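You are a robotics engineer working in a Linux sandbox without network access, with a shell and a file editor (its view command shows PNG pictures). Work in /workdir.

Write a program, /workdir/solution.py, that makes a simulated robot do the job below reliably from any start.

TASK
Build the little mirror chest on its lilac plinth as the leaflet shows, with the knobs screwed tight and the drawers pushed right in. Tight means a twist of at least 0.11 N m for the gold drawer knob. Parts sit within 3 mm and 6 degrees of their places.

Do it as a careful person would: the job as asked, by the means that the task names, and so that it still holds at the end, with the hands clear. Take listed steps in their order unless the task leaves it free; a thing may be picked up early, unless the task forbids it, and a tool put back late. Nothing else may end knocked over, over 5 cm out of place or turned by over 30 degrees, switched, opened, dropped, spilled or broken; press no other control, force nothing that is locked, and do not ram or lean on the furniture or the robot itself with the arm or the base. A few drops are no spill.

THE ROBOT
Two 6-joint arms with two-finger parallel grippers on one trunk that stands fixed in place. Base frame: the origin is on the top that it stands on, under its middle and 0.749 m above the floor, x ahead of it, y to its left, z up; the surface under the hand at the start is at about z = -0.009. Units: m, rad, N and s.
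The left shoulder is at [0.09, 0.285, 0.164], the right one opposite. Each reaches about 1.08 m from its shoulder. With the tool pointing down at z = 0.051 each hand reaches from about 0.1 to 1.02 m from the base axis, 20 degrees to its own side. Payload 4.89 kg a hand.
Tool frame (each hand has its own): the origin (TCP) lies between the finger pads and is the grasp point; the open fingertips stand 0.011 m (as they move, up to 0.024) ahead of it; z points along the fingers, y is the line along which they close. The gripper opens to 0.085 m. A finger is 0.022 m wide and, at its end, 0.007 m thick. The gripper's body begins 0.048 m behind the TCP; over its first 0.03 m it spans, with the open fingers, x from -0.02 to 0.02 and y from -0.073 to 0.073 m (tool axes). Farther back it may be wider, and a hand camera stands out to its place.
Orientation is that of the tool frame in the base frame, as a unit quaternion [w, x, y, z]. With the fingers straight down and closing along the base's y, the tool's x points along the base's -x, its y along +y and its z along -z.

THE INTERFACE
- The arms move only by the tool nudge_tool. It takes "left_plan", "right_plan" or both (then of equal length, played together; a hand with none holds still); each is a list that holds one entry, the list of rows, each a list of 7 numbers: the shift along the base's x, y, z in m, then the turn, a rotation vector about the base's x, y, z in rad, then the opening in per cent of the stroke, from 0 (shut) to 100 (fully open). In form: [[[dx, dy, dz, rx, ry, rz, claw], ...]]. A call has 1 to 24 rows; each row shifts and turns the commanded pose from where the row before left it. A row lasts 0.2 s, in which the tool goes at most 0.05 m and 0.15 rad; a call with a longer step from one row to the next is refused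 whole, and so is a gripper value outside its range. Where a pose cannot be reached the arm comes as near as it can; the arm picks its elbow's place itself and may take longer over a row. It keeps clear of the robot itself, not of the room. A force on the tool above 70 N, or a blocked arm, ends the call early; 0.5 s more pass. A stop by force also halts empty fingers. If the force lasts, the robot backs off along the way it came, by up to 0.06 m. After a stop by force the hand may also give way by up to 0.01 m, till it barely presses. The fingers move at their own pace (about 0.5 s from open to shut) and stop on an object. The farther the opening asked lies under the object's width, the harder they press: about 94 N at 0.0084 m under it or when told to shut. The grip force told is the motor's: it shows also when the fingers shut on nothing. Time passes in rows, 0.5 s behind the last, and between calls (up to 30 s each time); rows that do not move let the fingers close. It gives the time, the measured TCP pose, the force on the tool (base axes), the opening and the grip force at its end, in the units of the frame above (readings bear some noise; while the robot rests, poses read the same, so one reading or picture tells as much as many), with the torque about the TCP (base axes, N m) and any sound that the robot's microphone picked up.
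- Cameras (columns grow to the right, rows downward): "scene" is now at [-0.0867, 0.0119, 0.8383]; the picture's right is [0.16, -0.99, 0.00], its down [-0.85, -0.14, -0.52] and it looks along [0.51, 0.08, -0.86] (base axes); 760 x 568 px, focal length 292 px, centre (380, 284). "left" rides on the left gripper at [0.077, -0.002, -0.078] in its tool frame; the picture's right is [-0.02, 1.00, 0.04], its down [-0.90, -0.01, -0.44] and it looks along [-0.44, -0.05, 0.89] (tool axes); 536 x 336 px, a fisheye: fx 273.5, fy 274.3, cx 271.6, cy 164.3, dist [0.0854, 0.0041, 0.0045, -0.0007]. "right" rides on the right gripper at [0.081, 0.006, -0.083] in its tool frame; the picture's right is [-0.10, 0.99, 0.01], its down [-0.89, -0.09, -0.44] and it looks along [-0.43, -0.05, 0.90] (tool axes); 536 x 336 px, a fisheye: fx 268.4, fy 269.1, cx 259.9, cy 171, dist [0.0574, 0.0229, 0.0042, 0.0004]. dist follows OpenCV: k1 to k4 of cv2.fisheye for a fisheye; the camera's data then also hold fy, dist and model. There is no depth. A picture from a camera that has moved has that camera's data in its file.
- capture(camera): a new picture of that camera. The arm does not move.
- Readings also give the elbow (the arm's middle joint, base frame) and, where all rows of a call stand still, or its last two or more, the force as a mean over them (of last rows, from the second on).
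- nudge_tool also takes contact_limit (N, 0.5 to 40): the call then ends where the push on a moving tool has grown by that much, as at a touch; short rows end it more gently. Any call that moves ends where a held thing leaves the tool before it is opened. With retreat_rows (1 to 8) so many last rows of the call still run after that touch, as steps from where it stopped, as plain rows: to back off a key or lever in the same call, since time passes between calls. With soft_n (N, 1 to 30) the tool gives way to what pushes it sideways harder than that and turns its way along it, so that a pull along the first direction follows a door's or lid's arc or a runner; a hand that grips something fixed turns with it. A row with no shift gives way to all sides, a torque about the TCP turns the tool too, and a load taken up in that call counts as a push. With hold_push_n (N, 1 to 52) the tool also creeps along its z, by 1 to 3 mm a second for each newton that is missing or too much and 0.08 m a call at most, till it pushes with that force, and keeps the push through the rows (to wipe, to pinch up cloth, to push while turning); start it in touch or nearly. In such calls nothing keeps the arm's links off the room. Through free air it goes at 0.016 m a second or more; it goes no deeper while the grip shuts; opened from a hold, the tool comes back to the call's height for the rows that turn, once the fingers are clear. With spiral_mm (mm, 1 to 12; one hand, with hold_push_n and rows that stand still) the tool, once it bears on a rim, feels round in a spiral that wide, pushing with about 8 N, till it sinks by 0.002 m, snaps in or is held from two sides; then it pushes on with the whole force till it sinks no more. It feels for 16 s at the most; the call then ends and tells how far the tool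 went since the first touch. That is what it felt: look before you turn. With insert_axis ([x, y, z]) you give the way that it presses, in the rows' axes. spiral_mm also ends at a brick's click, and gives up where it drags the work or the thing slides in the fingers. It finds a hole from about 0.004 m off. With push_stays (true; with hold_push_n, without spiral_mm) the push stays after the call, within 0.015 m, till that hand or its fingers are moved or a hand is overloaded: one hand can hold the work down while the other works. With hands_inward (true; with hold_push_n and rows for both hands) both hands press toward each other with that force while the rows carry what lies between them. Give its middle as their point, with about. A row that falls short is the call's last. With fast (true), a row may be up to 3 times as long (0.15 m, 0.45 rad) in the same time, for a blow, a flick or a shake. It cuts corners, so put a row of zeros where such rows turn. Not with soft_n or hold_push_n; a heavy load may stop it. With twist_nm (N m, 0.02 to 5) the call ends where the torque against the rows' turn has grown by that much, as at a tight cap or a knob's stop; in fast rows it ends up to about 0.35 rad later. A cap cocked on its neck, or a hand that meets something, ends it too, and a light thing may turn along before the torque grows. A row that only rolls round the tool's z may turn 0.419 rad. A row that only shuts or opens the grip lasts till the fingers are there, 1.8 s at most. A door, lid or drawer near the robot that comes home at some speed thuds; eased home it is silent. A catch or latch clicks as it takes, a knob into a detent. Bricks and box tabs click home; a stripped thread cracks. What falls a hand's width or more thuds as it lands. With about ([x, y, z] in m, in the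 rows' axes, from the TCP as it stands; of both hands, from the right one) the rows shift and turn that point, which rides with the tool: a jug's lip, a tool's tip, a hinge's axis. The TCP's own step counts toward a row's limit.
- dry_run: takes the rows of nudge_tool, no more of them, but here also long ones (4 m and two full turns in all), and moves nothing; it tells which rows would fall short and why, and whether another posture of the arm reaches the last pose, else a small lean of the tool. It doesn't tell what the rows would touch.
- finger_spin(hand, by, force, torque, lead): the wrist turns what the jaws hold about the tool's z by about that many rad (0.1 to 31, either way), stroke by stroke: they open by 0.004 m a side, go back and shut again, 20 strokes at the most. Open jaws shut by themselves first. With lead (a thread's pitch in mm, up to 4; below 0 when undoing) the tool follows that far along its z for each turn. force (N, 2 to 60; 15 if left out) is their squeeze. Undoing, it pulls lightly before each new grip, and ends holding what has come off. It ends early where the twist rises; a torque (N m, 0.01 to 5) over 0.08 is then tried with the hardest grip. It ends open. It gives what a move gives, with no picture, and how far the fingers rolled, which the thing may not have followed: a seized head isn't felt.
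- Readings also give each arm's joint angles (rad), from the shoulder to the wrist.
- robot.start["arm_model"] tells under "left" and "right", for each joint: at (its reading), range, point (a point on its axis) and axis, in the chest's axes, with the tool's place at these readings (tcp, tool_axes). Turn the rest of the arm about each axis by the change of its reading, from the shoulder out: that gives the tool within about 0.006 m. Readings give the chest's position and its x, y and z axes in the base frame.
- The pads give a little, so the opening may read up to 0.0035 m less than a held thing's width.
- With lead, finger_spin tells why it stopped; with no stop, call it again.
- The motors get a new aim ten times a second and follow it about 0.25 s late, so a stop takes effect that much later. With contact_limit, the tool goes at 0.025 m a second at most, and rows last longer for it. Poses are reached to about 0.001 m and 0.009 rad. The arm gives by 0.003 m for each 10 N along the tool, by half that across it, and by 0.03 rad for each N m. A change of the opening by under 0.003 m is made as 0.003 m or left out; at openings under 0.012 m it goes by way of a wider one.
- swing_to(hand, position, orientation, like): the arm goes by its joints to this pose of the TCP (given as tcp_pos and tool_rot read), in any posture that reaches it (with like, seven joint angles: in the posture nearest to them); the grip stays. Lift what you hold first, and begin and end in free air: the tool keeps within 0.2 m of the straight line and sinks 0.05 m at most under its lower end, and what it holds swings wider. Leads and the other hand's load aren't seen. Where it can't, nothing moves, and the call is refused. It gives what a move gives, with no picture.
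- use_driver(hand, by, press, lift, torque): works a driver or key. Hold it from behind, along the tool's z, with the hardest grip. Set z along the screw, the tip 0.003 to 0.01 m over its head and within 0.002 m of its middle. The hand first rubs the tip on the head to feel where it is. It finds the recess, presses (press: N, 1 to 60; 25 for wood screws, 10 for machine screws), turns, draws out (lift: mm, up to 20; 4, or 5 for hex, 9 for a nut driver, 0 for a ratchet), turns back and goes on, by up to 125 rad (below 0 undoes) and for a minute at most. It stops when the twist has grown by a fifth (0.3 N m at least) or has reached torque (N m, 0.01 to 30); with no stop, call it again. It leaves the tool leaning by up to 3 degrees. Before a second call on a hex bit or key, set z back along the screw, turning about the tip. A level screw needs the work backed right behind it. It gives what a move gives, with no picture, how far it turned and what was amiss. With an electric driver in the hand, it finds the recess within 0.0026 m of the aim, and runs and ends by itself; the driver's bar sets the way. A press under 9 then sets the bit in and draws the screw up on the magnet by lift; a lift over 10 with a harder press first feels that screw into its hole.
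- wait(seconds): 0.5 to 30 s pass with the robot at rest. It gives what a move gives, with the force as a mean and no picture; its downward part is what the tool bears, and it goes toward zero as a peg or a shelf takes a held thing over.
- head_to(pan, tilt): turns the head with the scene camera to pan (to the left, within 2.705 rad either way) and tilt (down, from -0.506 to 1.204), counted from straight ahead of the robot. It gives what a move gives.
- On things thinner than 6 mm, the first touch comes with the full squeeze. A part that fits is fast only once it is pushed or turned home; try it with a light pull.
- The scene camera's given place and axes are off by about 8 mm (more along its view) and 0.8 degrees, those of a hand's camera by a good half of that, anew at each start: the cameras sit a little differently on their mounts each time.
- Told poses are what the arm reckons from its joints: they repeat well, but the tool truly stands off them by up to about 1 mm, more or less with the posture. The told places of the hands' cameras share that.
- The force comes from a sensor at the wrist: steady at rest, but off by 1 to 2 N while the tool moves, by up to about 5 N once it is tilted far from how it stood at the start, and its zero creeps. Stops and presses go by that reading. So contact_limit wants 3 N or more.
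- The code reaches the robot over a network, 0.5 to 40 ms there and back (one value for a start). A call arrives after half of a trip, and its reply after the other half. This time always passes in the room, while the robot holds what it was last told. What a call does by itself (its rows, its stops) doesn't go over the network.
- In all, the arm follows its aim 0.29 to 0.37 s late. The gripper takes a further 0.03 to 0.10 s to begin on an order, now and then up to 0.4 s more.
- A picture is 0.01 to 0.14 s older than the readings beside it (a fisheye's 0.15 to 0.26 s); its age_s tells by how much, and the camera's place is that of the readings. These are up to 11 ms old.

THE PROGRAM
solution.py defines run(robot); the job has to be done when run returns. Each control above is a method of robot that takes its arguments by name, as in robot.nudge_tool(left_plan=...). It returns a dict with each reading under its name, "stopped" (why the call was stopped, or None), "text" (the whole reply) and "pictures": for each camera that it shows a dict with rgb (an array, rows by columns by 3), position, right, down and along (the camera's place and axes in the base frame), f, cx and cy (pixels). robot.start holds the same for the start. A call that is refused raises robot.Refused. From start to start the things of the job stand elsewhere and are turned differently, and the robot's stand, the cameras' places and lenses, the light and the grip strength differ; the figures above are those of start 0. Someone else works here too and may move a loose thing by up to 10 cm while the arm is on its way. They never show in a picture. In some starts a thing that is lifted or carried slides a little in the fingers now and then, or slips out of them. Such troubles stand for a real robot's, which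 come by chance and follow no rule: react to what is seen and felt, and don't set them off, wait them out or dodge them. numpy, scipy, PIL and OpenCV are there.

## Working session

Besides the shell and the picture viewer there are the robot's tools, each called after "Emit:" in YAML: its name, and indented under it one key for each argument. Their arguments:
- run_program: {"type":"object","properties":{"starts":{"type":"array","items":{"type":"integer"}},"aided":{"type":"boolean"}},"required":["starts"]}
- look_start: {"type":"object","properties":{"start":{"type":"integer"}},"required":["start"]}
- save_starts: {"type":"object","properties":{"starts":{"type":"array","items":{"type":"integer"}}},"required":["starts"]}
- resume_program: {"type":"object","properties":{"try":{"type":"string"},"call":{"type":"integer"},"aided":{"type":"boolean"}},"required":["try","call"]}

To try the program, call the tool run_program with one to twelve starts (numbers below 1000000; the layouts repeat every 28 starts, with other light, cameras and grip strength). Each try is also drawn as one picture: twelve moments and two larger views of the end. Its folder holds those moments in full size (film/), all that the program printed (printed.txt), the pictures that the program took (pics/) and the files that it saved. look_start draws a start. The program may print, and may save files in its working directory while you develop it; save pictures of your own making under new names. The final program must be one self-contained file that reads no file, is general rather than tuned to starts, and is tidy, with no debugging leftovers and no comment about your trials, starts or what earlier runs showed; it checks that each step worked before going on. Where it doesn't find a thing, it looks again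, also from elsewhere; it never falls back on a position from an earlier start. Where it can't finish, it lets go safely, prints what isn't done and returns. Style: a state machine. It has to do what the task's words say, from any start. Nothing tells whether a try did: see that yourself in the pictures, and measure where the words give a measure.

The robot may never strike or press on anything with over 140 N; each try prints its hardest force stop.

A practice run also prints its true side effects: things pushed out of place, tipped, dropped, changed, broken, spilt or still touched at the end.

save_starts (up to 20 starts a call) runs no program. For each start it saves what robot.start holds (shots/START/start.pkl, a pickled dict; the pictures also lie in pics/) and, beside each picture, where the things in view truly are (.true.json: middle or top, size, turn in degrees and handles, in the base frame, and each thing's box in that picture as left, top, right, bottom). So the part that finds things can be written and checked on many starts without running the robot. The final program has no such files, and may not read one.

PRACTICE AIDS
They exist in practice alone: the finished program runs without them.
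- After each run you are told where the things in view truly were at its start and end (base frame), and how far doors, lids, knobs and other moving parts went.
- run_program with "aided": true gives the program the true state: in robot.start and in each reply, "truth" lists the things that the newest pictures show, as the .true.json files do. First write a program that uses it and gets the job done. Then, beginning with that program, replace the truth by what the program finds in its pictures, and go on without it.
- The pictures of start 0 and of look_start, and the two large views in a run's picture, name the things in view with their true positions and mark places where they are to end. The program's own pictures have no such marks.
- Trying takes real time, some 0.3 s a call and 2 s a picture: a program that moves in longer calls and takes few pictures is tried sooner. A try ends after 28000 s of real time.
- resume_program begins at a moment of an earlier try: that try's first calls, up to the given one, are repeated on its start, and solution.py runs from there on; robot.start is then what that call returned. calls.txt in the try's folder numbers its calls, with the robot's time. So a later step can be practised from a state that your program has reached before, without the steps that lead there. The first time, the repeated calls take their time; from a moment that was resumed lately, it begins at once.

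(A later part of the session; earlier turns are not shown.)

```bash
cd /workdir; cut -c1-170 runs/036*/log.txt | grep -v "== "; cat /tmp/bench.txt | sed 's/_start/:/; s/miss \[\] \[\]//'
```

```text
 1899 #1076   chest 0.79 [1.2, 0.6, 0.5, -0.1, -0.0, 2.9]
 1899 #1076   seated? drawer 3 0.83 1.0 -0.4 [0.9, 0.0, -0.5, 0.0, 0.1, -0.0]
 1899 #1076   chest 0.8 [-0.0, 0.0, 0.4, -0.1, 0.0, 0.2]
 1899 #1076   seated? knob 3 0.79 0.8 -0.2 [0.7, 0.2, -0.2, -0.0, 0.1, 0.0]
 1899 #1076 plan Tightening knob right 1.13 tilt 55.0
 1907 #1078   strokes [80.0, -40.0, 40.0]
 1914 #1081   pressing [-5.6, 1.9, 28.1] [-0.5, -0.5, 0.6, 0.2, 0.0, 0.3]
 1915 #1083   chest 0.76 [-0.6, 0.0, 0.3, -0.0, 0.0, 0.2]
 1923 #1088    width -0.2 16.5
 1928 #1090    stroke 1.0 [0.3, 3.5, 0.96, -0.01, -0.05, 0.11]
 1932 #1092    width -0.2 15.9
 1938 #1094    stroke 1.0 [-0.39, 3.3, 0.08, -0.06, -0.02, 0.15]
 1945 #1098    tighten [0.37, 1.2, -0.18, 0.04, -0.0, 0.12]
 1946 #1099    tighten [0.2, 0.3, -0.96, -0.08, -0.09, 0.33]
 1947 #1100    tighten [0.31, -0.2, 0.04, 0.03, 0.04, 0.2]
 1949 #1101    tighten [0.71, -0.9, -0.05, -0.1, 0.04, 0.18]
 1950 #1102    tighten [0.13, -1.0, 1.1, 0.0, 0.04, 0.27]
 1951 #1103    tighten [1.26, -1.5, 0.14, -0.03, 0.09, 0.17]
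 1952 #1104    tighten [0.61, 0.6, -0.03, -0.1, 0.13, 0.07]
 1954 #1105    tighten [0.62, 0.1, -0.44, -0.07, 0.12, 0.07]
 1955 #1106    tighten [0.64, -0.5, -0.34, -0.03, 0.1, 0.18]
 1956 #1107    tighten [1.11, -0.5, -1.05, -0.14, 0.16, 0.15]
 1958 #1108    tighten [-1.77, -1.1, -0.65, -0.13, 0.11, 0.28]
 1959 #1109    stroke 0.28 [-2.96, -0.3, 0.02, -0.1, -0.06, 0.25]
 1973 #1121   chest 0.76 [0.1, -1.1, 0.4, -0.1, 0.1, -0.1]
 1973 #1121   seated? drawer 3 0.88 0.4 1.2 [0.1, -0.0, 1.1, 0.0, 0.2, 0.0]
 1973 #1121   chest 0.79 [0.0, -0.0, 0.4, -0.1, 0.0, 0.0]
 1973 #1121   seated? knob 3 0.83 0.4 1.4 [0.3, 0.1, 1.4, 0.0, -0.0, -0.0]
 1973 #1121 plan Seating post right 3.06 tilt 0.0
025:0 19s  R79/22 92 73 79 81 81 R65/18 80 76 71 to92 dr83,70,67 ra78,69,47,41 kn96,94,91,38,34
025:1 20s  R74/31 85 81 77 77 77 R80/11 78 83 82 to85 dr82,80,76 ra78,34 kn109,94,91
025:12 19s  R81/37 90 79 87 80 80 R67/6 72 70 70 to88 dr75,73,65,39,38 ra73,35 kn86,74,71
025:2 20s  R77/22 76 77 77 78 76 R76/24 79 88 75 to80 dr82,79,69,35 ra81,37,37 kn100,96,92,71,59,43
025:22 20s  R78/35 85 75 81 72 76 R69/36 67 63 71 to92 dr68,65,64 ra86,63 kn68,66,65
025:3 19s  R80/27 85 74 76 86 90 R67/32 76 72 80 to87 dr81,81,81,34 ra78,49 kn106,106,74,40,37
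025:39 18s  R73/45 69 76 80 80 85 R72/35 85 68 84 to94 dr74,65,65,40,37,37 ra87 kn96,86,86
025:41 20s miss [('post', [416.0, -359.0])] ['post'] R82/31 88 86 83 82 80 R60/27 76 60 59 ? to83 dr71,67,63,37 ra78 po kn85,77,64,35
025:5 18s  R79/37 93 75 81 75 78 R70/40 77 78 65 to83 dr79,79,74 ra76,76,70 kn109,99,86
025:6 19s  R72/36 89 73 83 77 73 R62/5 71 77 68 to83 dr79,70,69 ra76,34 kn90,82,75
025:7 18s miss [('drawer', [246.0, -166.0])] ['drawer'] R79/26 84 86 79 85 83 R64/18 64 76 68 to95 dr64,64,52,37,37,34 ? ? ? ? ra86,84,83,56 kn90,85,74,37
025:8 19s  R76/15 83 84 83 78 82 R61/7 71 78 62 to88 dr68,67,61,44,40,39,38 ra90,63 kn87,81,69,56,52,41
030:10 19s  R85/36 81 89 70 90 91 R77/21 75 77 83 to86 dr85,85,79,36,35,34 ra82,62 kn113,110,104,39
030:14 18s  R78/14 88 70 77 86 77 R67/45 82 69 81 to81 dr79,78,73,39,34 ra71 kn104,91,87,51
030:15 19s  R74/37 80 70 77 76 69 R68/6 70 79 76 to63 dr75,72,72,38,38,35 ra72 kn86,85,81,37
030:16 16s  R79/42 91 77 80 82 82 R77/37 83 74 80 to91 dr78,75,70,41,37,34 ra75,57 kn103,102,87,56,56,41
030:17 19s  R84/28 88 79 80 83 83 R71/6 80 76 83 to85 dr81,76,74,37,35 ra82 kn91,91,87
030:18 18s  R73/8 86 68 70 70 73 R57/18 68 74 71 to85 dr72,67,67,41 ra80,71,68,53 kn93,81,69,37
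030:19 18s  R71/26 81 81 73 68 70 R69/7 89 82 80 to81 dr82,81,78,46,34 ra67,42,39 kn103,98,94
030:20 17s  R78/44 90 74 70 85 82 R78/44 88 85 83 to84 dr82,79,75,41,36,35,34 ra87,52,51 kn114,111,98,54,49
030:21 19s  R81/22 90 68 83 81 76 R67/28 67 79 72 to86 dr76,75,61,40,35 ra81,43 kn101,93,90,49,38
030:24 18s  R83/34 88 83 89 88 89 R66/36 84 72 69 to87 dr75,75,71,39,37 ra63 kn93,79,75
030:50 18s  R73/14 86 73 77 76 69 R81/8 84 85 75 to84 dr80,78,74,37 ra92,68,57 kn88,87,72,44,43,43,42,39
030:9 20s  R83/33 88 80 87 83 87 R56/6 72 67 76 to91 dr82,73,69,36 ra76,38 kn93,86,84
031:10 18s  R85/42 84 82 83 90 91 R81/10 87 75 83 to87 dr88,80,78,39,36,36,36 ra84,55 kn107,106,104,42
031:15 19s  R74/37 82 75 74 76 70 R69/5 73 79 69 to62 dr75,73,72,38,37,35 ra66 kn97,92,88,38
031:17 19s  R86/33 89 84 85 83 84 R75/5 81 78 85 to86 dr82,77,75,48 ra86 kn96,94,92,37
031:18 19s  R73/9 86 69 68 72 74 R63/6 66 70 75 to85 dr71,70,62,42 ra68 kn87,81,76,38,35
031:2 16s  R80/36 85 76 75 83 78 R76/32 89 82 84 to78 dr83,82,73,40,36,35 ra75 kn107,96,95,56,54,45
031:20 16s  R78/46 88 76 79 86 81 R76/38 85 84 81 to91 dr81,76,73,45,40,34,34 ra85,42 kn113,106,101,51,48
031:25 19s miss [('post', [393.0, -354.0])] ['post'] R75/30 86 72 76 84 74 R55/9 86 51 ? 64 to82 dr74,67,64 ra79,49,48 po kn91,90,88,46,43,40,40
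031:26 19s  R85/32 92 79 82 86 84 R78/46 87 88 78 to83 dr86,83,71 ra89 kn113,97,93,56,47
031:27 19s  R84/22 88 68 72 87 88 R66/5 77 74 79 to88 dr79,76,74,48,35 ra85 kn93,93,90
031:35 17s  R80/8 88 81 82 81 81 R67/3 83 77 79 to91 dr78,74,62,35,35,34 ra89,34 kn106,88,83,34
031:5 19s  R79/37 91 81 71 70 78 R69/42 78 77 79 to71 dr80,79,72,72 ra81,42,41,37 kn110,98,97
031:50 18s  R75/42 84 71 77 78 77 R73/7 84 78 75 to79 dr77,76,68,36,34 ra96 kn102,92,89,45,34
034:28 18s  R76/49 86 74 75 80 79 R65/38 84 76 87 to82 dr81,81,72,43,42,38 ra79 kn101,95,89,48,38
034:29 17s  R65/7 83 61 71 82 75 R81/5 84 75 85 to83 dr88,82,76,40 ra67 kn108,99,88,53,45
034:30 17s  R83/36 89 86 81 85 83 R71/4 82 68 81 to82 dr75,72,67,39,37,34 ra66 kn91,90,67,44
034:31 18s  R71/24 82 71 72 74 74 R68/3 82 75 80 to82 dr81,78,76,38,36 ra66,53 kn100,95,82,38
034:36 18s  R80/34 90 87 88 85 84 R77/4 88 82 85 to89 dr81,79,77 ra90,46,34 kn94,91,86,47
034:37 20s  R87/40 90 84 89 87 87 R59/4 78 69 81 to86 dr80,78,65 ra79 kn95,91,90
034:42 17s  R77/14 85 77 79 84 78 R71/38 85 76 76 to82 dr85,81,77,44,39 ra73 kn111,97,90,41
034:43 22s miss [('long wall', [358.0, 305.0]), ('rail', [481.0, -27.0])] ['long wall', 'rail'] R79/43 58 ? 81 75 83 71 R65/27 73 73 67 to78 lo48,47,41 ? ? ? dr73,68,63,35,34,34 ra49,40,34 ? ? ? kn78,78,66
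034:46 17s  R79/8 88 86 80 76 82 R68/5 79 80 74 to91 dr78,75,73,56,42,38 ra69 kn92,87,75,56,43,42,35
034:47 18s  R75/32 87 78 76 73 79 R66/4 85 82 84 to86 dr84,81,70 ra78,55,49 kn114,94,81,52,48,43
034:49 19s  R82/43 87 79 83 83 86 R66/40 78 86 77 to89 dr83,79,74,38,36 ra89,57,56 kn117,107,106,54,36
034:54 18s miss [('drawer', [301.0, -227.0])] ['drawer'] R83/32 89 80 81 80 84 R73/41 72 82 69 to85 dr76,70,57,40 ? ? ra81 kn88,80,74,39
```

```bash
cd /workdir && ls && wc -l src/*.py && ls dev && cat dev/build.py && cat dev/fakes.sh && ls runs | tail -20
```

```text
dev
my
old
pics
runs
shots
solution.py
src
start0
   113 src/a_poses.py
   211 src/b_shapes.py
   234 src/c_parts.py
   214 src/d_arm.py
   193 src/e_desk.py
   295 src/f_views.py
   299 src/g_search.py
   264 src/h_plans.py
   368 src/i_lookout.py
   443 src/j_skills.py
   210 src/k_builder.py
  2844 total
ba.py
base0.py
bench.py
bench2.py
bench3.py
build.py
cam0.py
collect.py
core0.py
dims.py
e1.py
e2.py
e3.py
e4.py
e5.py
e6.py
e7.py
ed.py
exp0.py
fake.py
fakeres.py
fakes.sh
hooks.py
kin_test.py
knobs.py
lib.py
load.py
meas1.py
meas2.py
meas3.py
meas4.py
mont.py
ortho.py
plot.py
q.py
show.py
sum.py
t_cal.py
t_cal2.py
t_col.py
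t_dry.py
t_load.py
t_room.py
top.py
w.py
whynot.py
x.py
"""python3 dev/build.py final | EXP.py [RUN CALL|STATE_INDEX]"""
import sys,glob,pickle,base64,re
src=''.join(open(f).read() for f in sorted(glob.glob('/workdir/src/*.py')))
def records(path):
    with open(path,'rb') as f:
        while True:
            try: yield pickle.load(f)
            except EOFError: return
if __name__=='__main__':
    if sys.argv[1]=='final': src=''.join(l for l in src.splitlines(True) if not l.rstrip().endswith('#!'))
    else:
        src+=open('/workdir/dev/hooks.py').read()+'\nRESUME=None\n'
        if len(sys.argv)>2:
            S=[s for s in records(glob.glob(f'/workdir/runs/{sys.argv[2]}/states.pkl')[0]) if s[0]==int(sys.argv[3])][-1 if len(sys.argv)<5 else int(sys.argv[4])]; print('resume',S[:2])
            src+='RESUME=%r\n'%base64.b64encode(pickle.dumps(S))
        src+=''.join(open('/workdir/dev/'+f).read() for f in sys.argv[1].split(',') if f!='dev')
        if len(sys.argv)>2 and sys.argv[1]=='dev': src+='def run(robot):\n    b,state=restore(robot); b.run(State[state])\n'
    compile(src,'solution.py','exec'); open('/workdir/solution.py','w').write(src)
#!/bin/bash
# run the stand-in on several starts, two at a time
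cd /workdir; python3 dev/build.py dev
echo "$@" | tr ' ' '\n' | xargs -P2 -I{} sh -c 'python3 dev/fake.py {} > /tmp/f{}.txt 2>&1'
for s in "$@"; do echo "$(tail -1 /tmp/f$s.txt) | $(grep -h ' plan ' runs/fake$s/log.txt | awk '$4=="Handling"{printf "%s ",$5} $4=="Dragging"{printf "DRAG "}') | $(head -n -1 /tmp/f$s.txt | uniq -c | cut -c7-62 | tr '\n' ';')"; done
fake17
fake18
fake19
fake2
fake20
fake21
fake22
fake23
fake24
fake25
fake26
fake27
fake3
fake39
fake4
fake5
fake6
fake7
fake8
fake9
```

```bash
cd /workdir && cat src/j_skills.py
```

```text
# ------------------------------------------------------------------ handling the parts

class Handling:
    """Carries out a plan: takes a part, and sets it down again."""

    def __init__(self, lookout, plan):
        self.lookout, self.desk, self.chest = lookout, lookout.desk, lookout.chest
        self.plan, self.arm, self.part, self.place = plan, plan.arm, plan.part, plan.place
        self.span, self.checked = plan.grip.width * plan.part.scale, False

    def look(self):
        return self.lookout.eyes.look(self.arm.side)

    def hover(self):
        """Bring the open hand before the part; gives the view from there."""
        plan, arm = self.plan, self.arm
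        self.desk.make_way(arm, backed([plan.pick, plan.goal @ inverse(plan.hold)], (0, HOVER)))
        arm.opening = self.span + PICK_GAP
        self.desk.travel(arm, plan.pick @ pose(-EZ * HOVER))
        return self.look()

    def pinch(self, tool):
        arm = self.arm
        arm.settle(tool @ pose(-EZ * HOVER * 0.7))
        if arm.glide(tool, 0.12, contact_limit=8):
            raise Trouble(f"the fingers met something on their way to the {self.part.kind.name}")
        arm.settle(tool)
        arm.grip(0)
        note("  grip", mm(arm.width), mm(self.span), r1(arm.force))  #!
        if not -4 * MM < arm.width - self.span < 2 * MM:
            if self.part in self.lookout.loose:
                self.lookout.forget(self.part)
            raise Trouble(f"the {self.part.kind.name} is not between the fingers")

    def take(self):
        """Lift the part; tells False if it has moved, so that the plan is out of date."""
        plan, arm, part = self.plan, self.arm, self.part
        part.pose = plan.pick @ plan.hold
        view = self.hover()
        self.lookout.see_part(part, [view])
        if self.place and part.shape is POST and not part.examined and groove_support(part, view, self.desk.things) < 0.6:
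            self.lookout.find_groove(part, arm)
            return False
        distance, angle = apart(plan.pick, part.pose @ inverse(plan.hold))
        if distance > 6 * MM or angle > 10 * DEG:
            return False
        self.plan = plan._replace(pick=part.pose @ inverse(plan.hold))
        self.pinch(self.plan.pick)
        arm.load, arm.hold, arm.span = part, plan.hold, arm.width
        arm.follow(arm.line(arm.aim, pose(EZ * 0.02) @ arm.aim, 0.2))
        return True

    def let_go(self):
        self.arm.load = None
        self.arm.grip(self.span + RELEASE_GAP)
        self.desk.back_off(self.arm)

    def lower(self):
        """Go straight down till the part bears on something, and let it go there."""
        height = self.part.to_world(self.part.shape.cover)[:, 2].min() - self.desk.height
        self.arm.glide(pose(-EZ * (height + 0.01)) @ self.arm.aim, 0.045, contact_limit=4)
        self.let_go()

    def set_down(self, goal):
        arm = self.arm
        self.desk.travel(arm, pose(EZ * 0.04) @ goal @ inverse(arm.hold))
        arm.settle(pose(EZ * 0.02) @ goal @ inverse(arm.hold))
        self.lower()
        note("  set down", rel(goal, self.part.pose))  #!
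        self.part.pose = goal
        if self.part.upright:
            self.lookout.see_part(self.part, [self.look()])
        else:
            self.desk.things.remove(self.part)
            self.lookout.confirm(self.part)

    def deliver(self):
        self.set_down(self.plan.goal)

    def put_back(self):
        self.set_down(self.plan.pick @ self.plan.hold)

    def break_off(self):
        """Get the hand clear after a step has failed."""
        if self.arm.lost_load:
            self.lookout.forget(self.arm.load)
            self.arm.load = None
        if not self.arm.load and self.desk.clearance(self.arm, self.arm.tool, self.arm.width)[0] < 0.02:
            self.arm.grip(max(self.arm.opening, self.arm.width + RELEASE_GAP))
            self.desk.back_off(self.arm)


class Dragging(Handling):
    """Slides the plinth across the desk by its long wall."""

    def deliver(self):
        chest, arm, tool = self.chest, self.arm, inverse(self.plan.hold)
        self.lookout.see_chest([self.hover()])
        self.pinch(chest.plinth.pose @ tool)
        stopped = arm.play(arm.line(chest.plinth.pose, self.plan.goal, 0.3) @ tool, contact_limit=15)
        move_all(chest.things, arm.tool @ inverse(chest.plinth.pose @ tool))
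        self.let_go()
        self.lookout.see_chest([self.look()])
        if stopped:
            raise Trouble("the plinth did not slide freely")


class Pushing(Handling):
    """Pushes a drawer home. Once it is there, the whole chest slides on a little.

    The rim of its face can catch on a wall, so a further push sways from side to side.
    """

    def tool_at(self, out, aside=0.0):
        return self.chest.goal(self.place) @ pose((aside, 0, out)) @ inverse(self.plan.hold)

    def deliver(self):
        arm, out = self.arm, self.chest.standing_out(self.place)
        self.desk.make_way(arm, [self.tool_at(0), self.tool_at(0.05)])
        arm.opening = self.plan.grip.width
        self.desk.travel(arm, self.tool_at(out + 0.025))
        self.lookout.see_chest([self.look()], but=self.place.part)
        arm.settle(self.tool_at(out + 6 * MM))
        if self.place.tries and out > 4 * MM:
            sways = itertools.cycle(np.array([0, 2, 0, -2]) * MM)
            arm.play(list(map(self.tool_at, np.arange(out + 2 * MM, 0, -0.7 * MM), sways)), contact_limit=12)
        arm.glide(self.tool_at(-2.5 * MM), 0.06, contact_limit=12)
        arm.glide(self.tool_at(8 * MM))
        self.place.part.pose = self.chest.goal(self.place)
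        self.place.tries += 1
        self.desk.back_off(arm)


class Fitting(Handling):
    """Fits a part into its place, and tries again a little to the side if it does not go in."""

    OFFSETS = np.array([(0, 0), (0, 0.8), (0, -0.8), (0.9, 0), (-0.9, 0), (1.7, 0.4), (-1.7, -0.4)]) * MM

    def __init__(self, lookout, plan):
        super().__init__(lookout, plan)
        self.depth = self.part.kind.depth * self.part.scale
        self.lead, self.views = 4 * MM + self.depth / 10, []

    @property
    def goal(self):
        return self.chest.goal(self.place)

    @property
    def left(self):
        """How far the part still has to go."""
        return (inverse(self.goal) @ self.part.pose)[2, 3]

    def tool_at(self, out, up=0.0):
        return self.goal @ pose((0, up, out)) @ inverse(self.arm.hold)

    def measure(self, across=True):
        """See where the chest stands, and how the part sits in the fingers, if asked also from the side."""
        lookout, view = self.lookout, self.look()
        self.views.append(view)
        lookout.see_chest(self.views)
        way = [self.tool_at(self.depth), *backed(self.tool_at(self.part.kind.short), (0, 0.07))[0]]
        side = lookout.look_across(self.arm, apply(self.goal, EZ * (self.depth + 0.02)), way) if across else []
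        lookout.see_load(self.arm, [view, *side])

    def size_up(self, tools, across=True):
        """Measure from each of the poses, and see how the parts sit that are to take this one."""
        self.views = []
        for tool in tools[:-1]:
            if self.desk.reach(self.arm, tool):
                self.measure(across=False)
        self.desk.travel(self.arm, tools[-1])
        self.measure(across)
        for host in self.chest.mouths(self.place)[1]:
            if host is not self.chest.plinth:
                start = host.pose  #!
                fit([host], self.views, self.desk.things, slack(0.7, 0.7, 0.3))
                note("  host", rel(start, host.pose))  #!

    def line_up(self, offset):
        """Bring the part's tips before the mouths of its seat, as near as the motors' resolution allows."""
        arm, part, axes = self.arm, self.part, self.goal[:3, :3]
        targets = self.chest.mouths(self.place)[0] + axes @ [*offset, self.lead]
        for _ in range(4):
            points, exact = part.to_world(part.kind.tips), step_between(part.pose, self.goal)[3:]
            turns = (np.round(exact / Arm.RESOLUTION[3:]) + list(itertools.product((-1, 0, 1), repeat=3))) * Arm.RESOLUTION[3:]
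            misses = targets - apply(turned(turns, arm.tool[:3, 3]), points)
            shifts = np.round(misses.mean(1) / Arm.RESOLUTION[:3]) * Arm.RESOLUTION[:3]
            errors = np.abs((misses - shifts[:, None]) @ axes * [1, 1, 0.25]).max((1, 2))
            k = np.argmin(errors + 0.008 * norm(turns - exact))
            if np.abs((targets - points) @ axes * [1, 1, 0.25]).max() < max(0.3 * MM, errors[k] + 0.1 * MM):
                break
            arm.nudge(np.r_[shifts[k], turns[k]])
        note("  lined up", _, mm(offset), mm((part.to_world(part.kind.tips) - targets)[[0, -1]] @ axes))  #!

    def push(self, out, limit):
        """Move the part straight on till it is that far out of its place, or bears on something."""
        self.arm.rest()
        self.arm.glide(pose(self.goal[:3, 2] * (out - self.left)) @ self.arm.aim, 0.045, contact_limit=limit)
        note("  pushed", rel(self.goal, self.part.pose), r1(self.arm.force))  #!

    def draw_out(self):
        self.arm.settle(pose(self.goal[:3, 2] * max(0.0, self.depth + self.lead - self.left)) @ self.arm.aim)

    def deliver(self):
        self.approach()
        for offset in self.OFFSETS:
            if self.attempt(offset):
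                return self.finish()
            self.draw_out()
            self.views = []
        raise Trouble(f"the {self.part.kind.name} does not go into its place")

    def finish(self):
        self.place.part = self.part
        self.let_go()

    def break_off(self):
        super().break_off()
        if self.arm.load and apart(self.goal @ pose(EZ * self.left), self.part.pose)[0] < 0.01:
            self.draw_out()


class Seating(Fitting):
    """Lowers a part into its slots or onto its pegs."""

    @property
    def entered(self):
        return self.left < max(0.4 * self.depth, self.depth - 8 * MM)

    def approach(self):
        asides = (0.09, -0.09, 0) if self.part.kind.name == "top" else (0,)
        self.size_up([self.tool_at(self.depth + 0.05) @ pose(EY * aside) for aside in asides])
        self.arm.settle(self.tool_at(self.depth + 0.03))
        if self.arm.glide(self.tool_at(self.depth + self.lead + MM), 0.12, contact_limit=5):
            raise Trouble(f"the {self.part.kind.name} met something above its place")

    def attempt(self, offset):
        self.measure()
        self.line_up(offset)
        self.push(-2 * MM, 5)
        if not self.entered:
            self.push(-3 * MM, 9)
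        firm = not any(host.shape is POST for host in self.chest.mouths(self.place)[1])
        if firm and not self.entered:
            self.arm.play([self.arm.aim] * 3, hold_push_n=11, spiral_mm=3)
            note("  spiral", rel(self.goal, self.part.pose), r1(self.arm.force))  #!
            self.push(-2 * MM, 5)
        if self.entered and self.left > 1.5 * MM:
            self.push(-2 * MM, 8)
        return self.entered

    def finish(self):
        super().finish()
        self.part.pose = self.goal


class Sliding(Fitting):
    """Slides a drawer into its bay, as far as the fingers can follow."""

    FLOAT = 2 * MM

    def approach(self):
        self.size_up([self.tool_at(self.depth + 0.02, 0.04)])
        self.arm.settle(self.tool_at(self.depth + 0.015, self.FLOAT))

    def attempt(self, offset):
        """The chest is light: a drawer that misses pushes it along, which only a look can tell."""
        self.measure()
        self.line_up(1.5 * offset[::-1] + (0, self.FLOAT))
        self.push(self.depth - 12 * MM, 4)
        self.lookout.see_chest([self.look()])
        if self.left > self.depth - 6 * MM:
            return False
        self.push(self.part.kind.short, 5)
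        return self.left < self.depth - 0.03

    def finish(self):
        left = self.left
        super().finish()
        self.part.pose = self.goal @ pose(EZ * left)


class Screwing(Fitting):
    """Screws a knob onto its drawer while the other hand holds the chest down.

    The hand is too bulky to lie along the stud, so it slants and swings round it, stroke by stroke.
    """

    SNUG, TIGHT, FIRM, MOST_TWIST = 0.11, 0.22, 0.35, 0.6
    LONG_THREAD, MOST_TURN = 48, 70
    PULL = 7 * MM

    def __init__(self, lookout, plan):
        super().__init__(lookout, plan)
        self.helper, self.strokes, self.stud = self.desk.other(self.arm), None, None

    def swing(self, start, end, out):
        """The tool's way between two points of the stroke (0 to 1), with the knob that far out."""
        shares = np.linspace(start, end, 2 + int(abs(end - start) * self.strokes.swing / 0.12))
        return swung(self.stud, self.arm.hold, self.strokes.first + shares * self.strokes.swing, out)

    def tool_in_stroke(self, where, out):
        return self.swing(where, where, out)[0]

    def wrench(self):
        """The force and the torque on the tool, in the stud's frame."""
        arm = self.arm
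        torque = arm.reading("moment") + np.cross(arm.tool[:3, 3] - self.stud[:3, 3], arm.force)
        return (np.array([arm.force, torque]) @ self.stud[:3, :3]).ravel()

    def feel(self, axis, steps, force):
        """Creep against an axis of the stud till that force is felt; tells whether it was."""
        self.arm.rest()
        idle = self.wrench()
        for _ in range(steps):
            self.arm.play([pose(-self.stud[:3, axis] * MM) @ self.arm.aim] * 3)
            note("   feel", axis, rel(self.stud, self.arm.tool @ self.arm.hold)[:3], r1(self.wrench() - idle)[:3])  #!
            if (self.wrench() - idle)[axis] > force:
                return True
        return False

    def plan_strokes(self):
        self.stud = self.goal
        self.strokes = strokes(self.desk.without(self.part), self.chest, self.arm, self.goal, self.arm.hold)
        note("  strokes", r1(np.array(self.strokes[:3]) / DEG))  #!
        if self.strokes.swing < 15 * DEG:
            raise Trouble("there is no room to turn the knob")

    def hold_down(self):
        helper = self.helper
        self.plan_strokes()
        helper.opening = 0.0
        self.desk.travel(helper, pose(EZ * 0.03) @ self.strokes.pressing)
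        helper.settle(pose(EZ * 4 * MM) @ self.strokes.pressing)
        idle, helper.busy = helper.force, True
        helper.play([helper.aim] * 10, hold_push_n=28, push_stays=True)
        note("  pressing", r1(helper.force - idle), rel(self.strokes.pressing, helper.tool))  #!
        if (helper.force - idle)[2] < 15:
            raise Trouble("the chest could not be held down")

    def approach(self):
        self.size_up([self.tool_at(0.045)], across=False)
        self.hold_down()
        self.size_up([self.tool_in_stroke(0.5, KNOB_STANDOFF)], across=False)
        self.arm.follow(self.swing(0.5, 1, KNOB_STANDOFF))

    def attempt(self, offset):
        """Start the thread. If it has caught, the drawer follows a pull and then bears the knob."""
        arm, mouth = self.arm, self.chest.mouths(self.place)[0][0]
        self.stud = self.goal @ pose(np.r_[apply(inverse(self.goal), mouth)[:2] + 1.3 * offset, 0])
        arm.follow(self.swing(1, 0, 0.016))
        arm.settle(self.tool_in_stroke(0, self.depth + 2 * MM))
        self.feel(2, 12, 5)
        out = (inverse(self.stud) @ arm.aim @ arm.hold)[2, 3]
        touch = (inverse(self.stud) @ self.part.pose)[2, 3] + 0.5 * MM
        arm.follow(self.swing(0, 1, out))
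        arm.glide(self.tool_in_stroke(1, touch + self.PULL), 0.1)
        caught = self.feel(1, 4, 2.5)
        arm.glide(self.tool_in_stroke(1, touch + self.PULL))
        if caught:
            arm.glide(self.tool_in_stroke(1, touch), 0.1)
        return caught

    @property
    def progress(self):
        """Where in the stroke the tool stands."""
        x, y = (inverse(self.stud) @ self.arm.aim @ self.arm.hold)[:2, 0]
        return (np.arctan2(-y, x) - self.strokes.first) / self.strokes.swing

    def swing_back(self):
        self.arm.arrive(self.swing(self.progress, 0, KNOB_OUT))

    def release(self):
        """Open the fingers; tells the twist that the knob bore till then."""
        loaded = self.wrench()
        self.arm.grip(self.arm.span + RELEASE_GAP)
        note("   stroke", r1(self.progress, 2), r1(loaded - self.wrench(), 2))  #!
        return (loaded - self.wrench())[5]

    def stroke(self):
        """Turn the knob on with a light grip, which slips before the thread can suffer."""
        self.swing_back()
        self.arm.grip(self.arm.span - 3.5 * MM)
        note("   width", mm(self.arm.width - self.arm.span), float(self.arm.reading("grip_force")))  #!
        path = [*self.swing(0, 1, KNOB_OUT)[1:], *self.swing(1, 1, KNOB_OUT)]
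        stopped = self.arm.play(path, twist_nm=self.MOST_TWIST)
        return max(self.release(), self.SNUG * stopped)

    def tighten(self):
        """Turn the knob on with a full grip, in small steps, till it resists firmly."""
        self.swing_back()
        self.arm.rest()
        idle = self.wrench()
        self.arm.grip(0)
        for angle in np.arange(2, 24, 2) * DEG:
            self.arm.play([self.tool_in_stroke(angle / self.strokes.swing, KNOB_OUT)] * 3)
            note("   tighten", r1(self.wrench() - idle, 2))  #!
            if (self.wrench() - idle)[5] > self.FIRM:
                break
        return self.release()

    def screw_on(self):
        self.place.tries += 1
        for turn in np.arange(0, self.MOST_TURN, self.strokes.swing):
            if (self.stroke() >= self.SNUG or turn > self.LONG_THREAD) and self.tighten() > self.TIGHT:
                self.place.fault = None
                break
        self.break_off()

    def finish(self):
        arm, place = self.arm, self.place
        place.part, place.fault, self.part.pose = self.part, NOT_TIGHT, self.goal
        arm.load, arm.hold = None, self.plan.hold
        arm.grip(arm.span + RELEASE_GAP)
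        self.screw_on()

    def break_off(self):
        try:
            super().break_off()
        finally:
            if self.helper.busy:
                self.helper.busy = False
                self.desk.back_off(self.helper)


class Tightening(Screwing):
    """Goes on with a knob that was left on its stud before it was tight."""

    def deliver(self):
        arm = self.arm
        arm.hold, arm.span = self.plan.hold, self.span
        self.desk.make_way(arm, [self.tool_at(0), self.tool_at(0.05)])
        arm.opening = self.span + RELEASE_GAP
        self.desk.travel(arm, self.tool_at(0.045))
        self.hold_down()
        self.lookout.see_chest([self.look()])
        self.stud = self.goal
        arm.settle(self.tool_in_stroke(0.5, KNOB_STANDOFF))
        if arm.glide(self.tool_in_stroke(0.5, KNOB_OUT), 0.12, contact_limit=8):
            raise Trouble("the fingers met something on their way to the knob")
        self.screw_on()
```

```bash
cd /workdir && cat src/k_builder.py
```

```text
# ------------------------------------------------------------------ the state machine

class State(enum.Enum):
    SURVEY = "find the room and the plinth, and calibrate the cameras"
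    SEARCH = "find the parts that are not accounted for"
    CHOOSE = "plan what to do next"
    FETCH = "take the planned part"
    DELIVER = "fit it, or set it down, drag the plinth or push a drawer"
    CHECK = "see that the part sits in its place"
    INSPECT = "look the finished chest over"
    RECOVER = "get the hands clear after a step has failed"
    GIVE_UP = "let go safely"
    FINISH = "park the arms and report"


class Builder:
    """Each state has a method of its name, which does the work and tells the next state."""

    MOST_SETBACKS, MOST_JOBS, MOST_TRIES, FAIR_COST = 14, 30, 5, 9
    FITTINGS = {"drawer": Sliding, "knob": Screwing}
    ENCLOSED = "long wall", "short wall", "pane"

    def __init__(self, robot):
        self.link = Link(robot)
        self.desk = Desk([Arm(self.link, side) for side in SIDES])
        self.lookout = Lookout(self.link, self.desk)
        self.site, self.job, self.failed, self.moved = None, None, [], []
        self.setbacks = self.jobs = self.record = 0

    @property
    def chest(self):
        return self.lookout.chest

    def run(self, state=State.SURVEY):
        while state:
            checkpoint(self, state.name)  #!
            try:
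                state = getattr(self, state.name.lower())()
            except Trouble as trouble:
                print(f"{state.name}: {trouble}")
                note("TROUBLE", trouble)  #!
                self.setbacks += 1
                state = State.RECOVER if self.setbacks <= self.MOST_SETBACKS else State.GIVE_UP

    def survey(self):
        for arm in self.desk.arms:
            parking = self.desk.parkings[arm][0]
            if not self.desk.reach(arm, parking):
                arm.follow(arm.linkage.sweep(arm.aim, parking))
        self.lookout.find_plinth()
        return State.SEARCH

    def search(self):
        self.lookout.search()
        if not self.chest.named("top")[0].part:
            self.site = Site(self.desk, self.chest)
        if self.lookout.lacking:
            raise Trouble("not found: " + ", ".join(kind.name for kind in self.lookout.lacking))
        return State.CHOOSE

    def choose(self):
        chest, lookout = self.chest, self.lookout
        wanted = KINDS.values() if lookout.searches < 2 else [place.kind for place in chest.open[:1]]
        if lookout.gaps or not self.site or any(lookout.missing(kind) for kind in wanted):
            return State.SEARCH
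        self.jobs += 1
        if self.jobs > self.MOST_JOBS:
            return State.GIVE_UP
        if self.job and self.job.arm.load:
            return State.DELIVER
        if self.site.reached or chest.named("top")[0].part:
            self.site.pose = chest.plinth.pose
        self.job = (self.setting_aside(self.site.astray()) or self.closing() or self.tightening()
                    or self.clearing() or self.shifting() or self.fitting())
        if not self.job:
            return State.INSPECT
        note("plan", type(self.job).__name__, self.job.part.kind.name, self.job.arm.side, self.job.plan.cost, "tilt", self.job.plan.grip.tilt / DEG)  #!
        return State.DELIVER if isinstance(self.job, (Pushing, Dragging, Tightening)) else State.FETCH

    def closing(self):
        """The job of pushing in a drawer that stands out, if there is one."""
        for place in self.chest.named("drawer"):
            if place.part and self.chest.standing_out(place) > 1.2 * MM and place.tries < self.MOST_TRIES:
                plan = cheapest(drawer_pushes(self.desk, self.chest, place))
                return Pushing(self.lookout, plan) if plan else self.setting_aside(self.site.in_front())
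        return None

    def tightening(self):
        """The job of going on with a knob that is not tight, if there is one."""
        plans = (cheapest(Site.puts(self.desk.without(place.part), self.chest, place))
                 for place in self.chest.places if place.part and place.fault == NOT_TIGHT and place.tries < self.MOST_TRIES)
        return next((Tightening(self.lookout, plan._replace(part=plan.place.part)) for plan in plans if plan), None)

    def clearing(self):
        """The job of moving a part that would be in the chest's way, if there is one."""
        return None if self.chest.places[1].part else self.setting_aside(self.site.in_the_way())

    def shifting(self):
        """The job of dragging the plinth to its site, once the long wall is in to hold it by."""
        site = self.site
        plan = self.chest.places[0].part and not site.reached and not site.in_the_path() and site.drag()
        return Dragging(self.lookout, plan) if plan else None

    def fitting(self):
        """The job of fitting the leaflet's next part or, failing that, of making room for it."""
        if not self.chest.open:
            return None
        kind = self.chest.open[0].kind
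        parts = [part for part in self.lookout.loose if part.kind is kind]
        takes = [take for part in parts for take in self.takes(part, kind.grips)]
        plans = (cheapest(put_in(self.desk, self.chest, take, place) for take in takes)
                 for place in self.chest.open if place.kind is kind)
        plan = next(filter(None, plans), None)
        if not plan or plan.cost > self.FAIR_COST:
            near = [other for other in self.site.movable if any(overlaps(other, [part], -0.08) for part in parts)]
            room = cheapest(Site.puts(self.desk, self.chest, self.chest.open[0]))
            ahead = [] if room and room.cost < self.FAIR_COST / 2 else self.site.in_front()
            job = self.setting_aside(ahead + parts + near + self.site.in_front() * (not plan))
            if job:
                return job
        if not plan:
            self.moved = []
            raise Trouble(f"there is no way to fit the {kind.name}")
        return self.FITTINGS.get(kind.name, Seating)(self.lookout, plan)

    def takes(self, part, grips):
        """The ways to take a part; those that are like a plan that has failed cost more."""
        return [plan._replace(cost=plan.cost + sum(1 + (plan.grip is old.grip) + 2 * (plan.part is old.part)
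                                                   for old in self.failed if plan.arm is old.arm))
                for plan in picks(self.desk, part, itertools.product(self.desk.arms, grips))]

    def setting_aside(self, parts):
        """The job of moving the first of these parts that can be moved and has not just been."""
        plans = (self.site.set_aside(part, self.takes(part, part.all_grips))
                 for part in dict.fromkeys(parts) if part not in self.moved)
        return next((Handling(self.lookout, plan) for plan in plans if plan), None)

    def fetch(self):
        return State.DELIVER if self.job.take() else State.CHOOSE

    def deliver(self):
        self.job.deliver()
        if self.job.part.upright:
            self.moved.append(self.job.part)
        return State.CHECK if self.job.place else State.CHOOSE

    def check(self):
        place, lookout = self.job.place, self.lookout
        self.job.checked = True
        views = [self.job.look()]
        if place.kind.name in ("top", "knob") or not lookout.is_seated(place, views):
            views += lookout.look_round(place.part.middle, (-1, 1))
            if place.host:
                lookout.is_seated(place.host, views)
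            if lookout.is_seated(place, views) is False:
                place.part = None
                raise Trouble(f"the {place.kind.name} does not sit in its place")
        if len(self.chest.things) > self.record:
            self.record, self.setbacks, self.jobs, self.failed, self.moved = len(self.chest.things), 0, 0, [], []
        return State.CHOOSE

    def inspect(self):
        chest = self.chest
        views = self.lookout.look_round(chest.plinth.at(0, -10, 90)[:3, 3], (-1, 0, 1))
        for place in chest.places:
            if place.kind.name not in self.ENCLOSED and self.lookout.is_seated(place, views) is False:
                place.fault = "does not sit in its place"
        if self.closing():
            return State.CHOOSE
        for place in chest.named("drawer"):
            if chest.standing_out(place) > 2.5 * MM:
                place.fault = "is not pushed right in"
        return State.FINISH

    def recover(self):
        if self.job:
            self.failed.append(self.job.plan)
            self.job.break_off()
        for arm in self.desk.arms:
            self.desk.loosen(arm)
        if self.job and self.job.arm.load and self.setbacks % 2 == 0:
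            self.job.put_back()
        if self.job and self.job.place and self.job.place.part and not self.job.checked:
            return State.CHECK
        if self.job and not self.job.arm.load:
            self.job = None
        return State.CHOOSE if self.chest else State.SURVEY

    def give_up(self):
        for step in (self.job.break_off, self.job.put_back, self.job.lower) if self.job else ():
            with contextlib.suppress(Trouble):
                step()
            if not self.job.arm.load:
                break
        return State.FINISH

    def finish(self):
        for arm in self.desk.arms:
            with contextlib.suppress(Trouble):
                self.desk.travel(arm, self.desk.parkings[arm][0])
        places = self.chest.places if self.chest else Chest(None).places
        faults = [f"a {place.kind.name} {place.fault if place.part else 'is not fitted'}"
                  for place in places if place.fault or not place.part]
        print("Not done: " + "; ".join(faults) + "." if faults else "The chest is built.")


def run(robot):
    Builder(robot).run()
```

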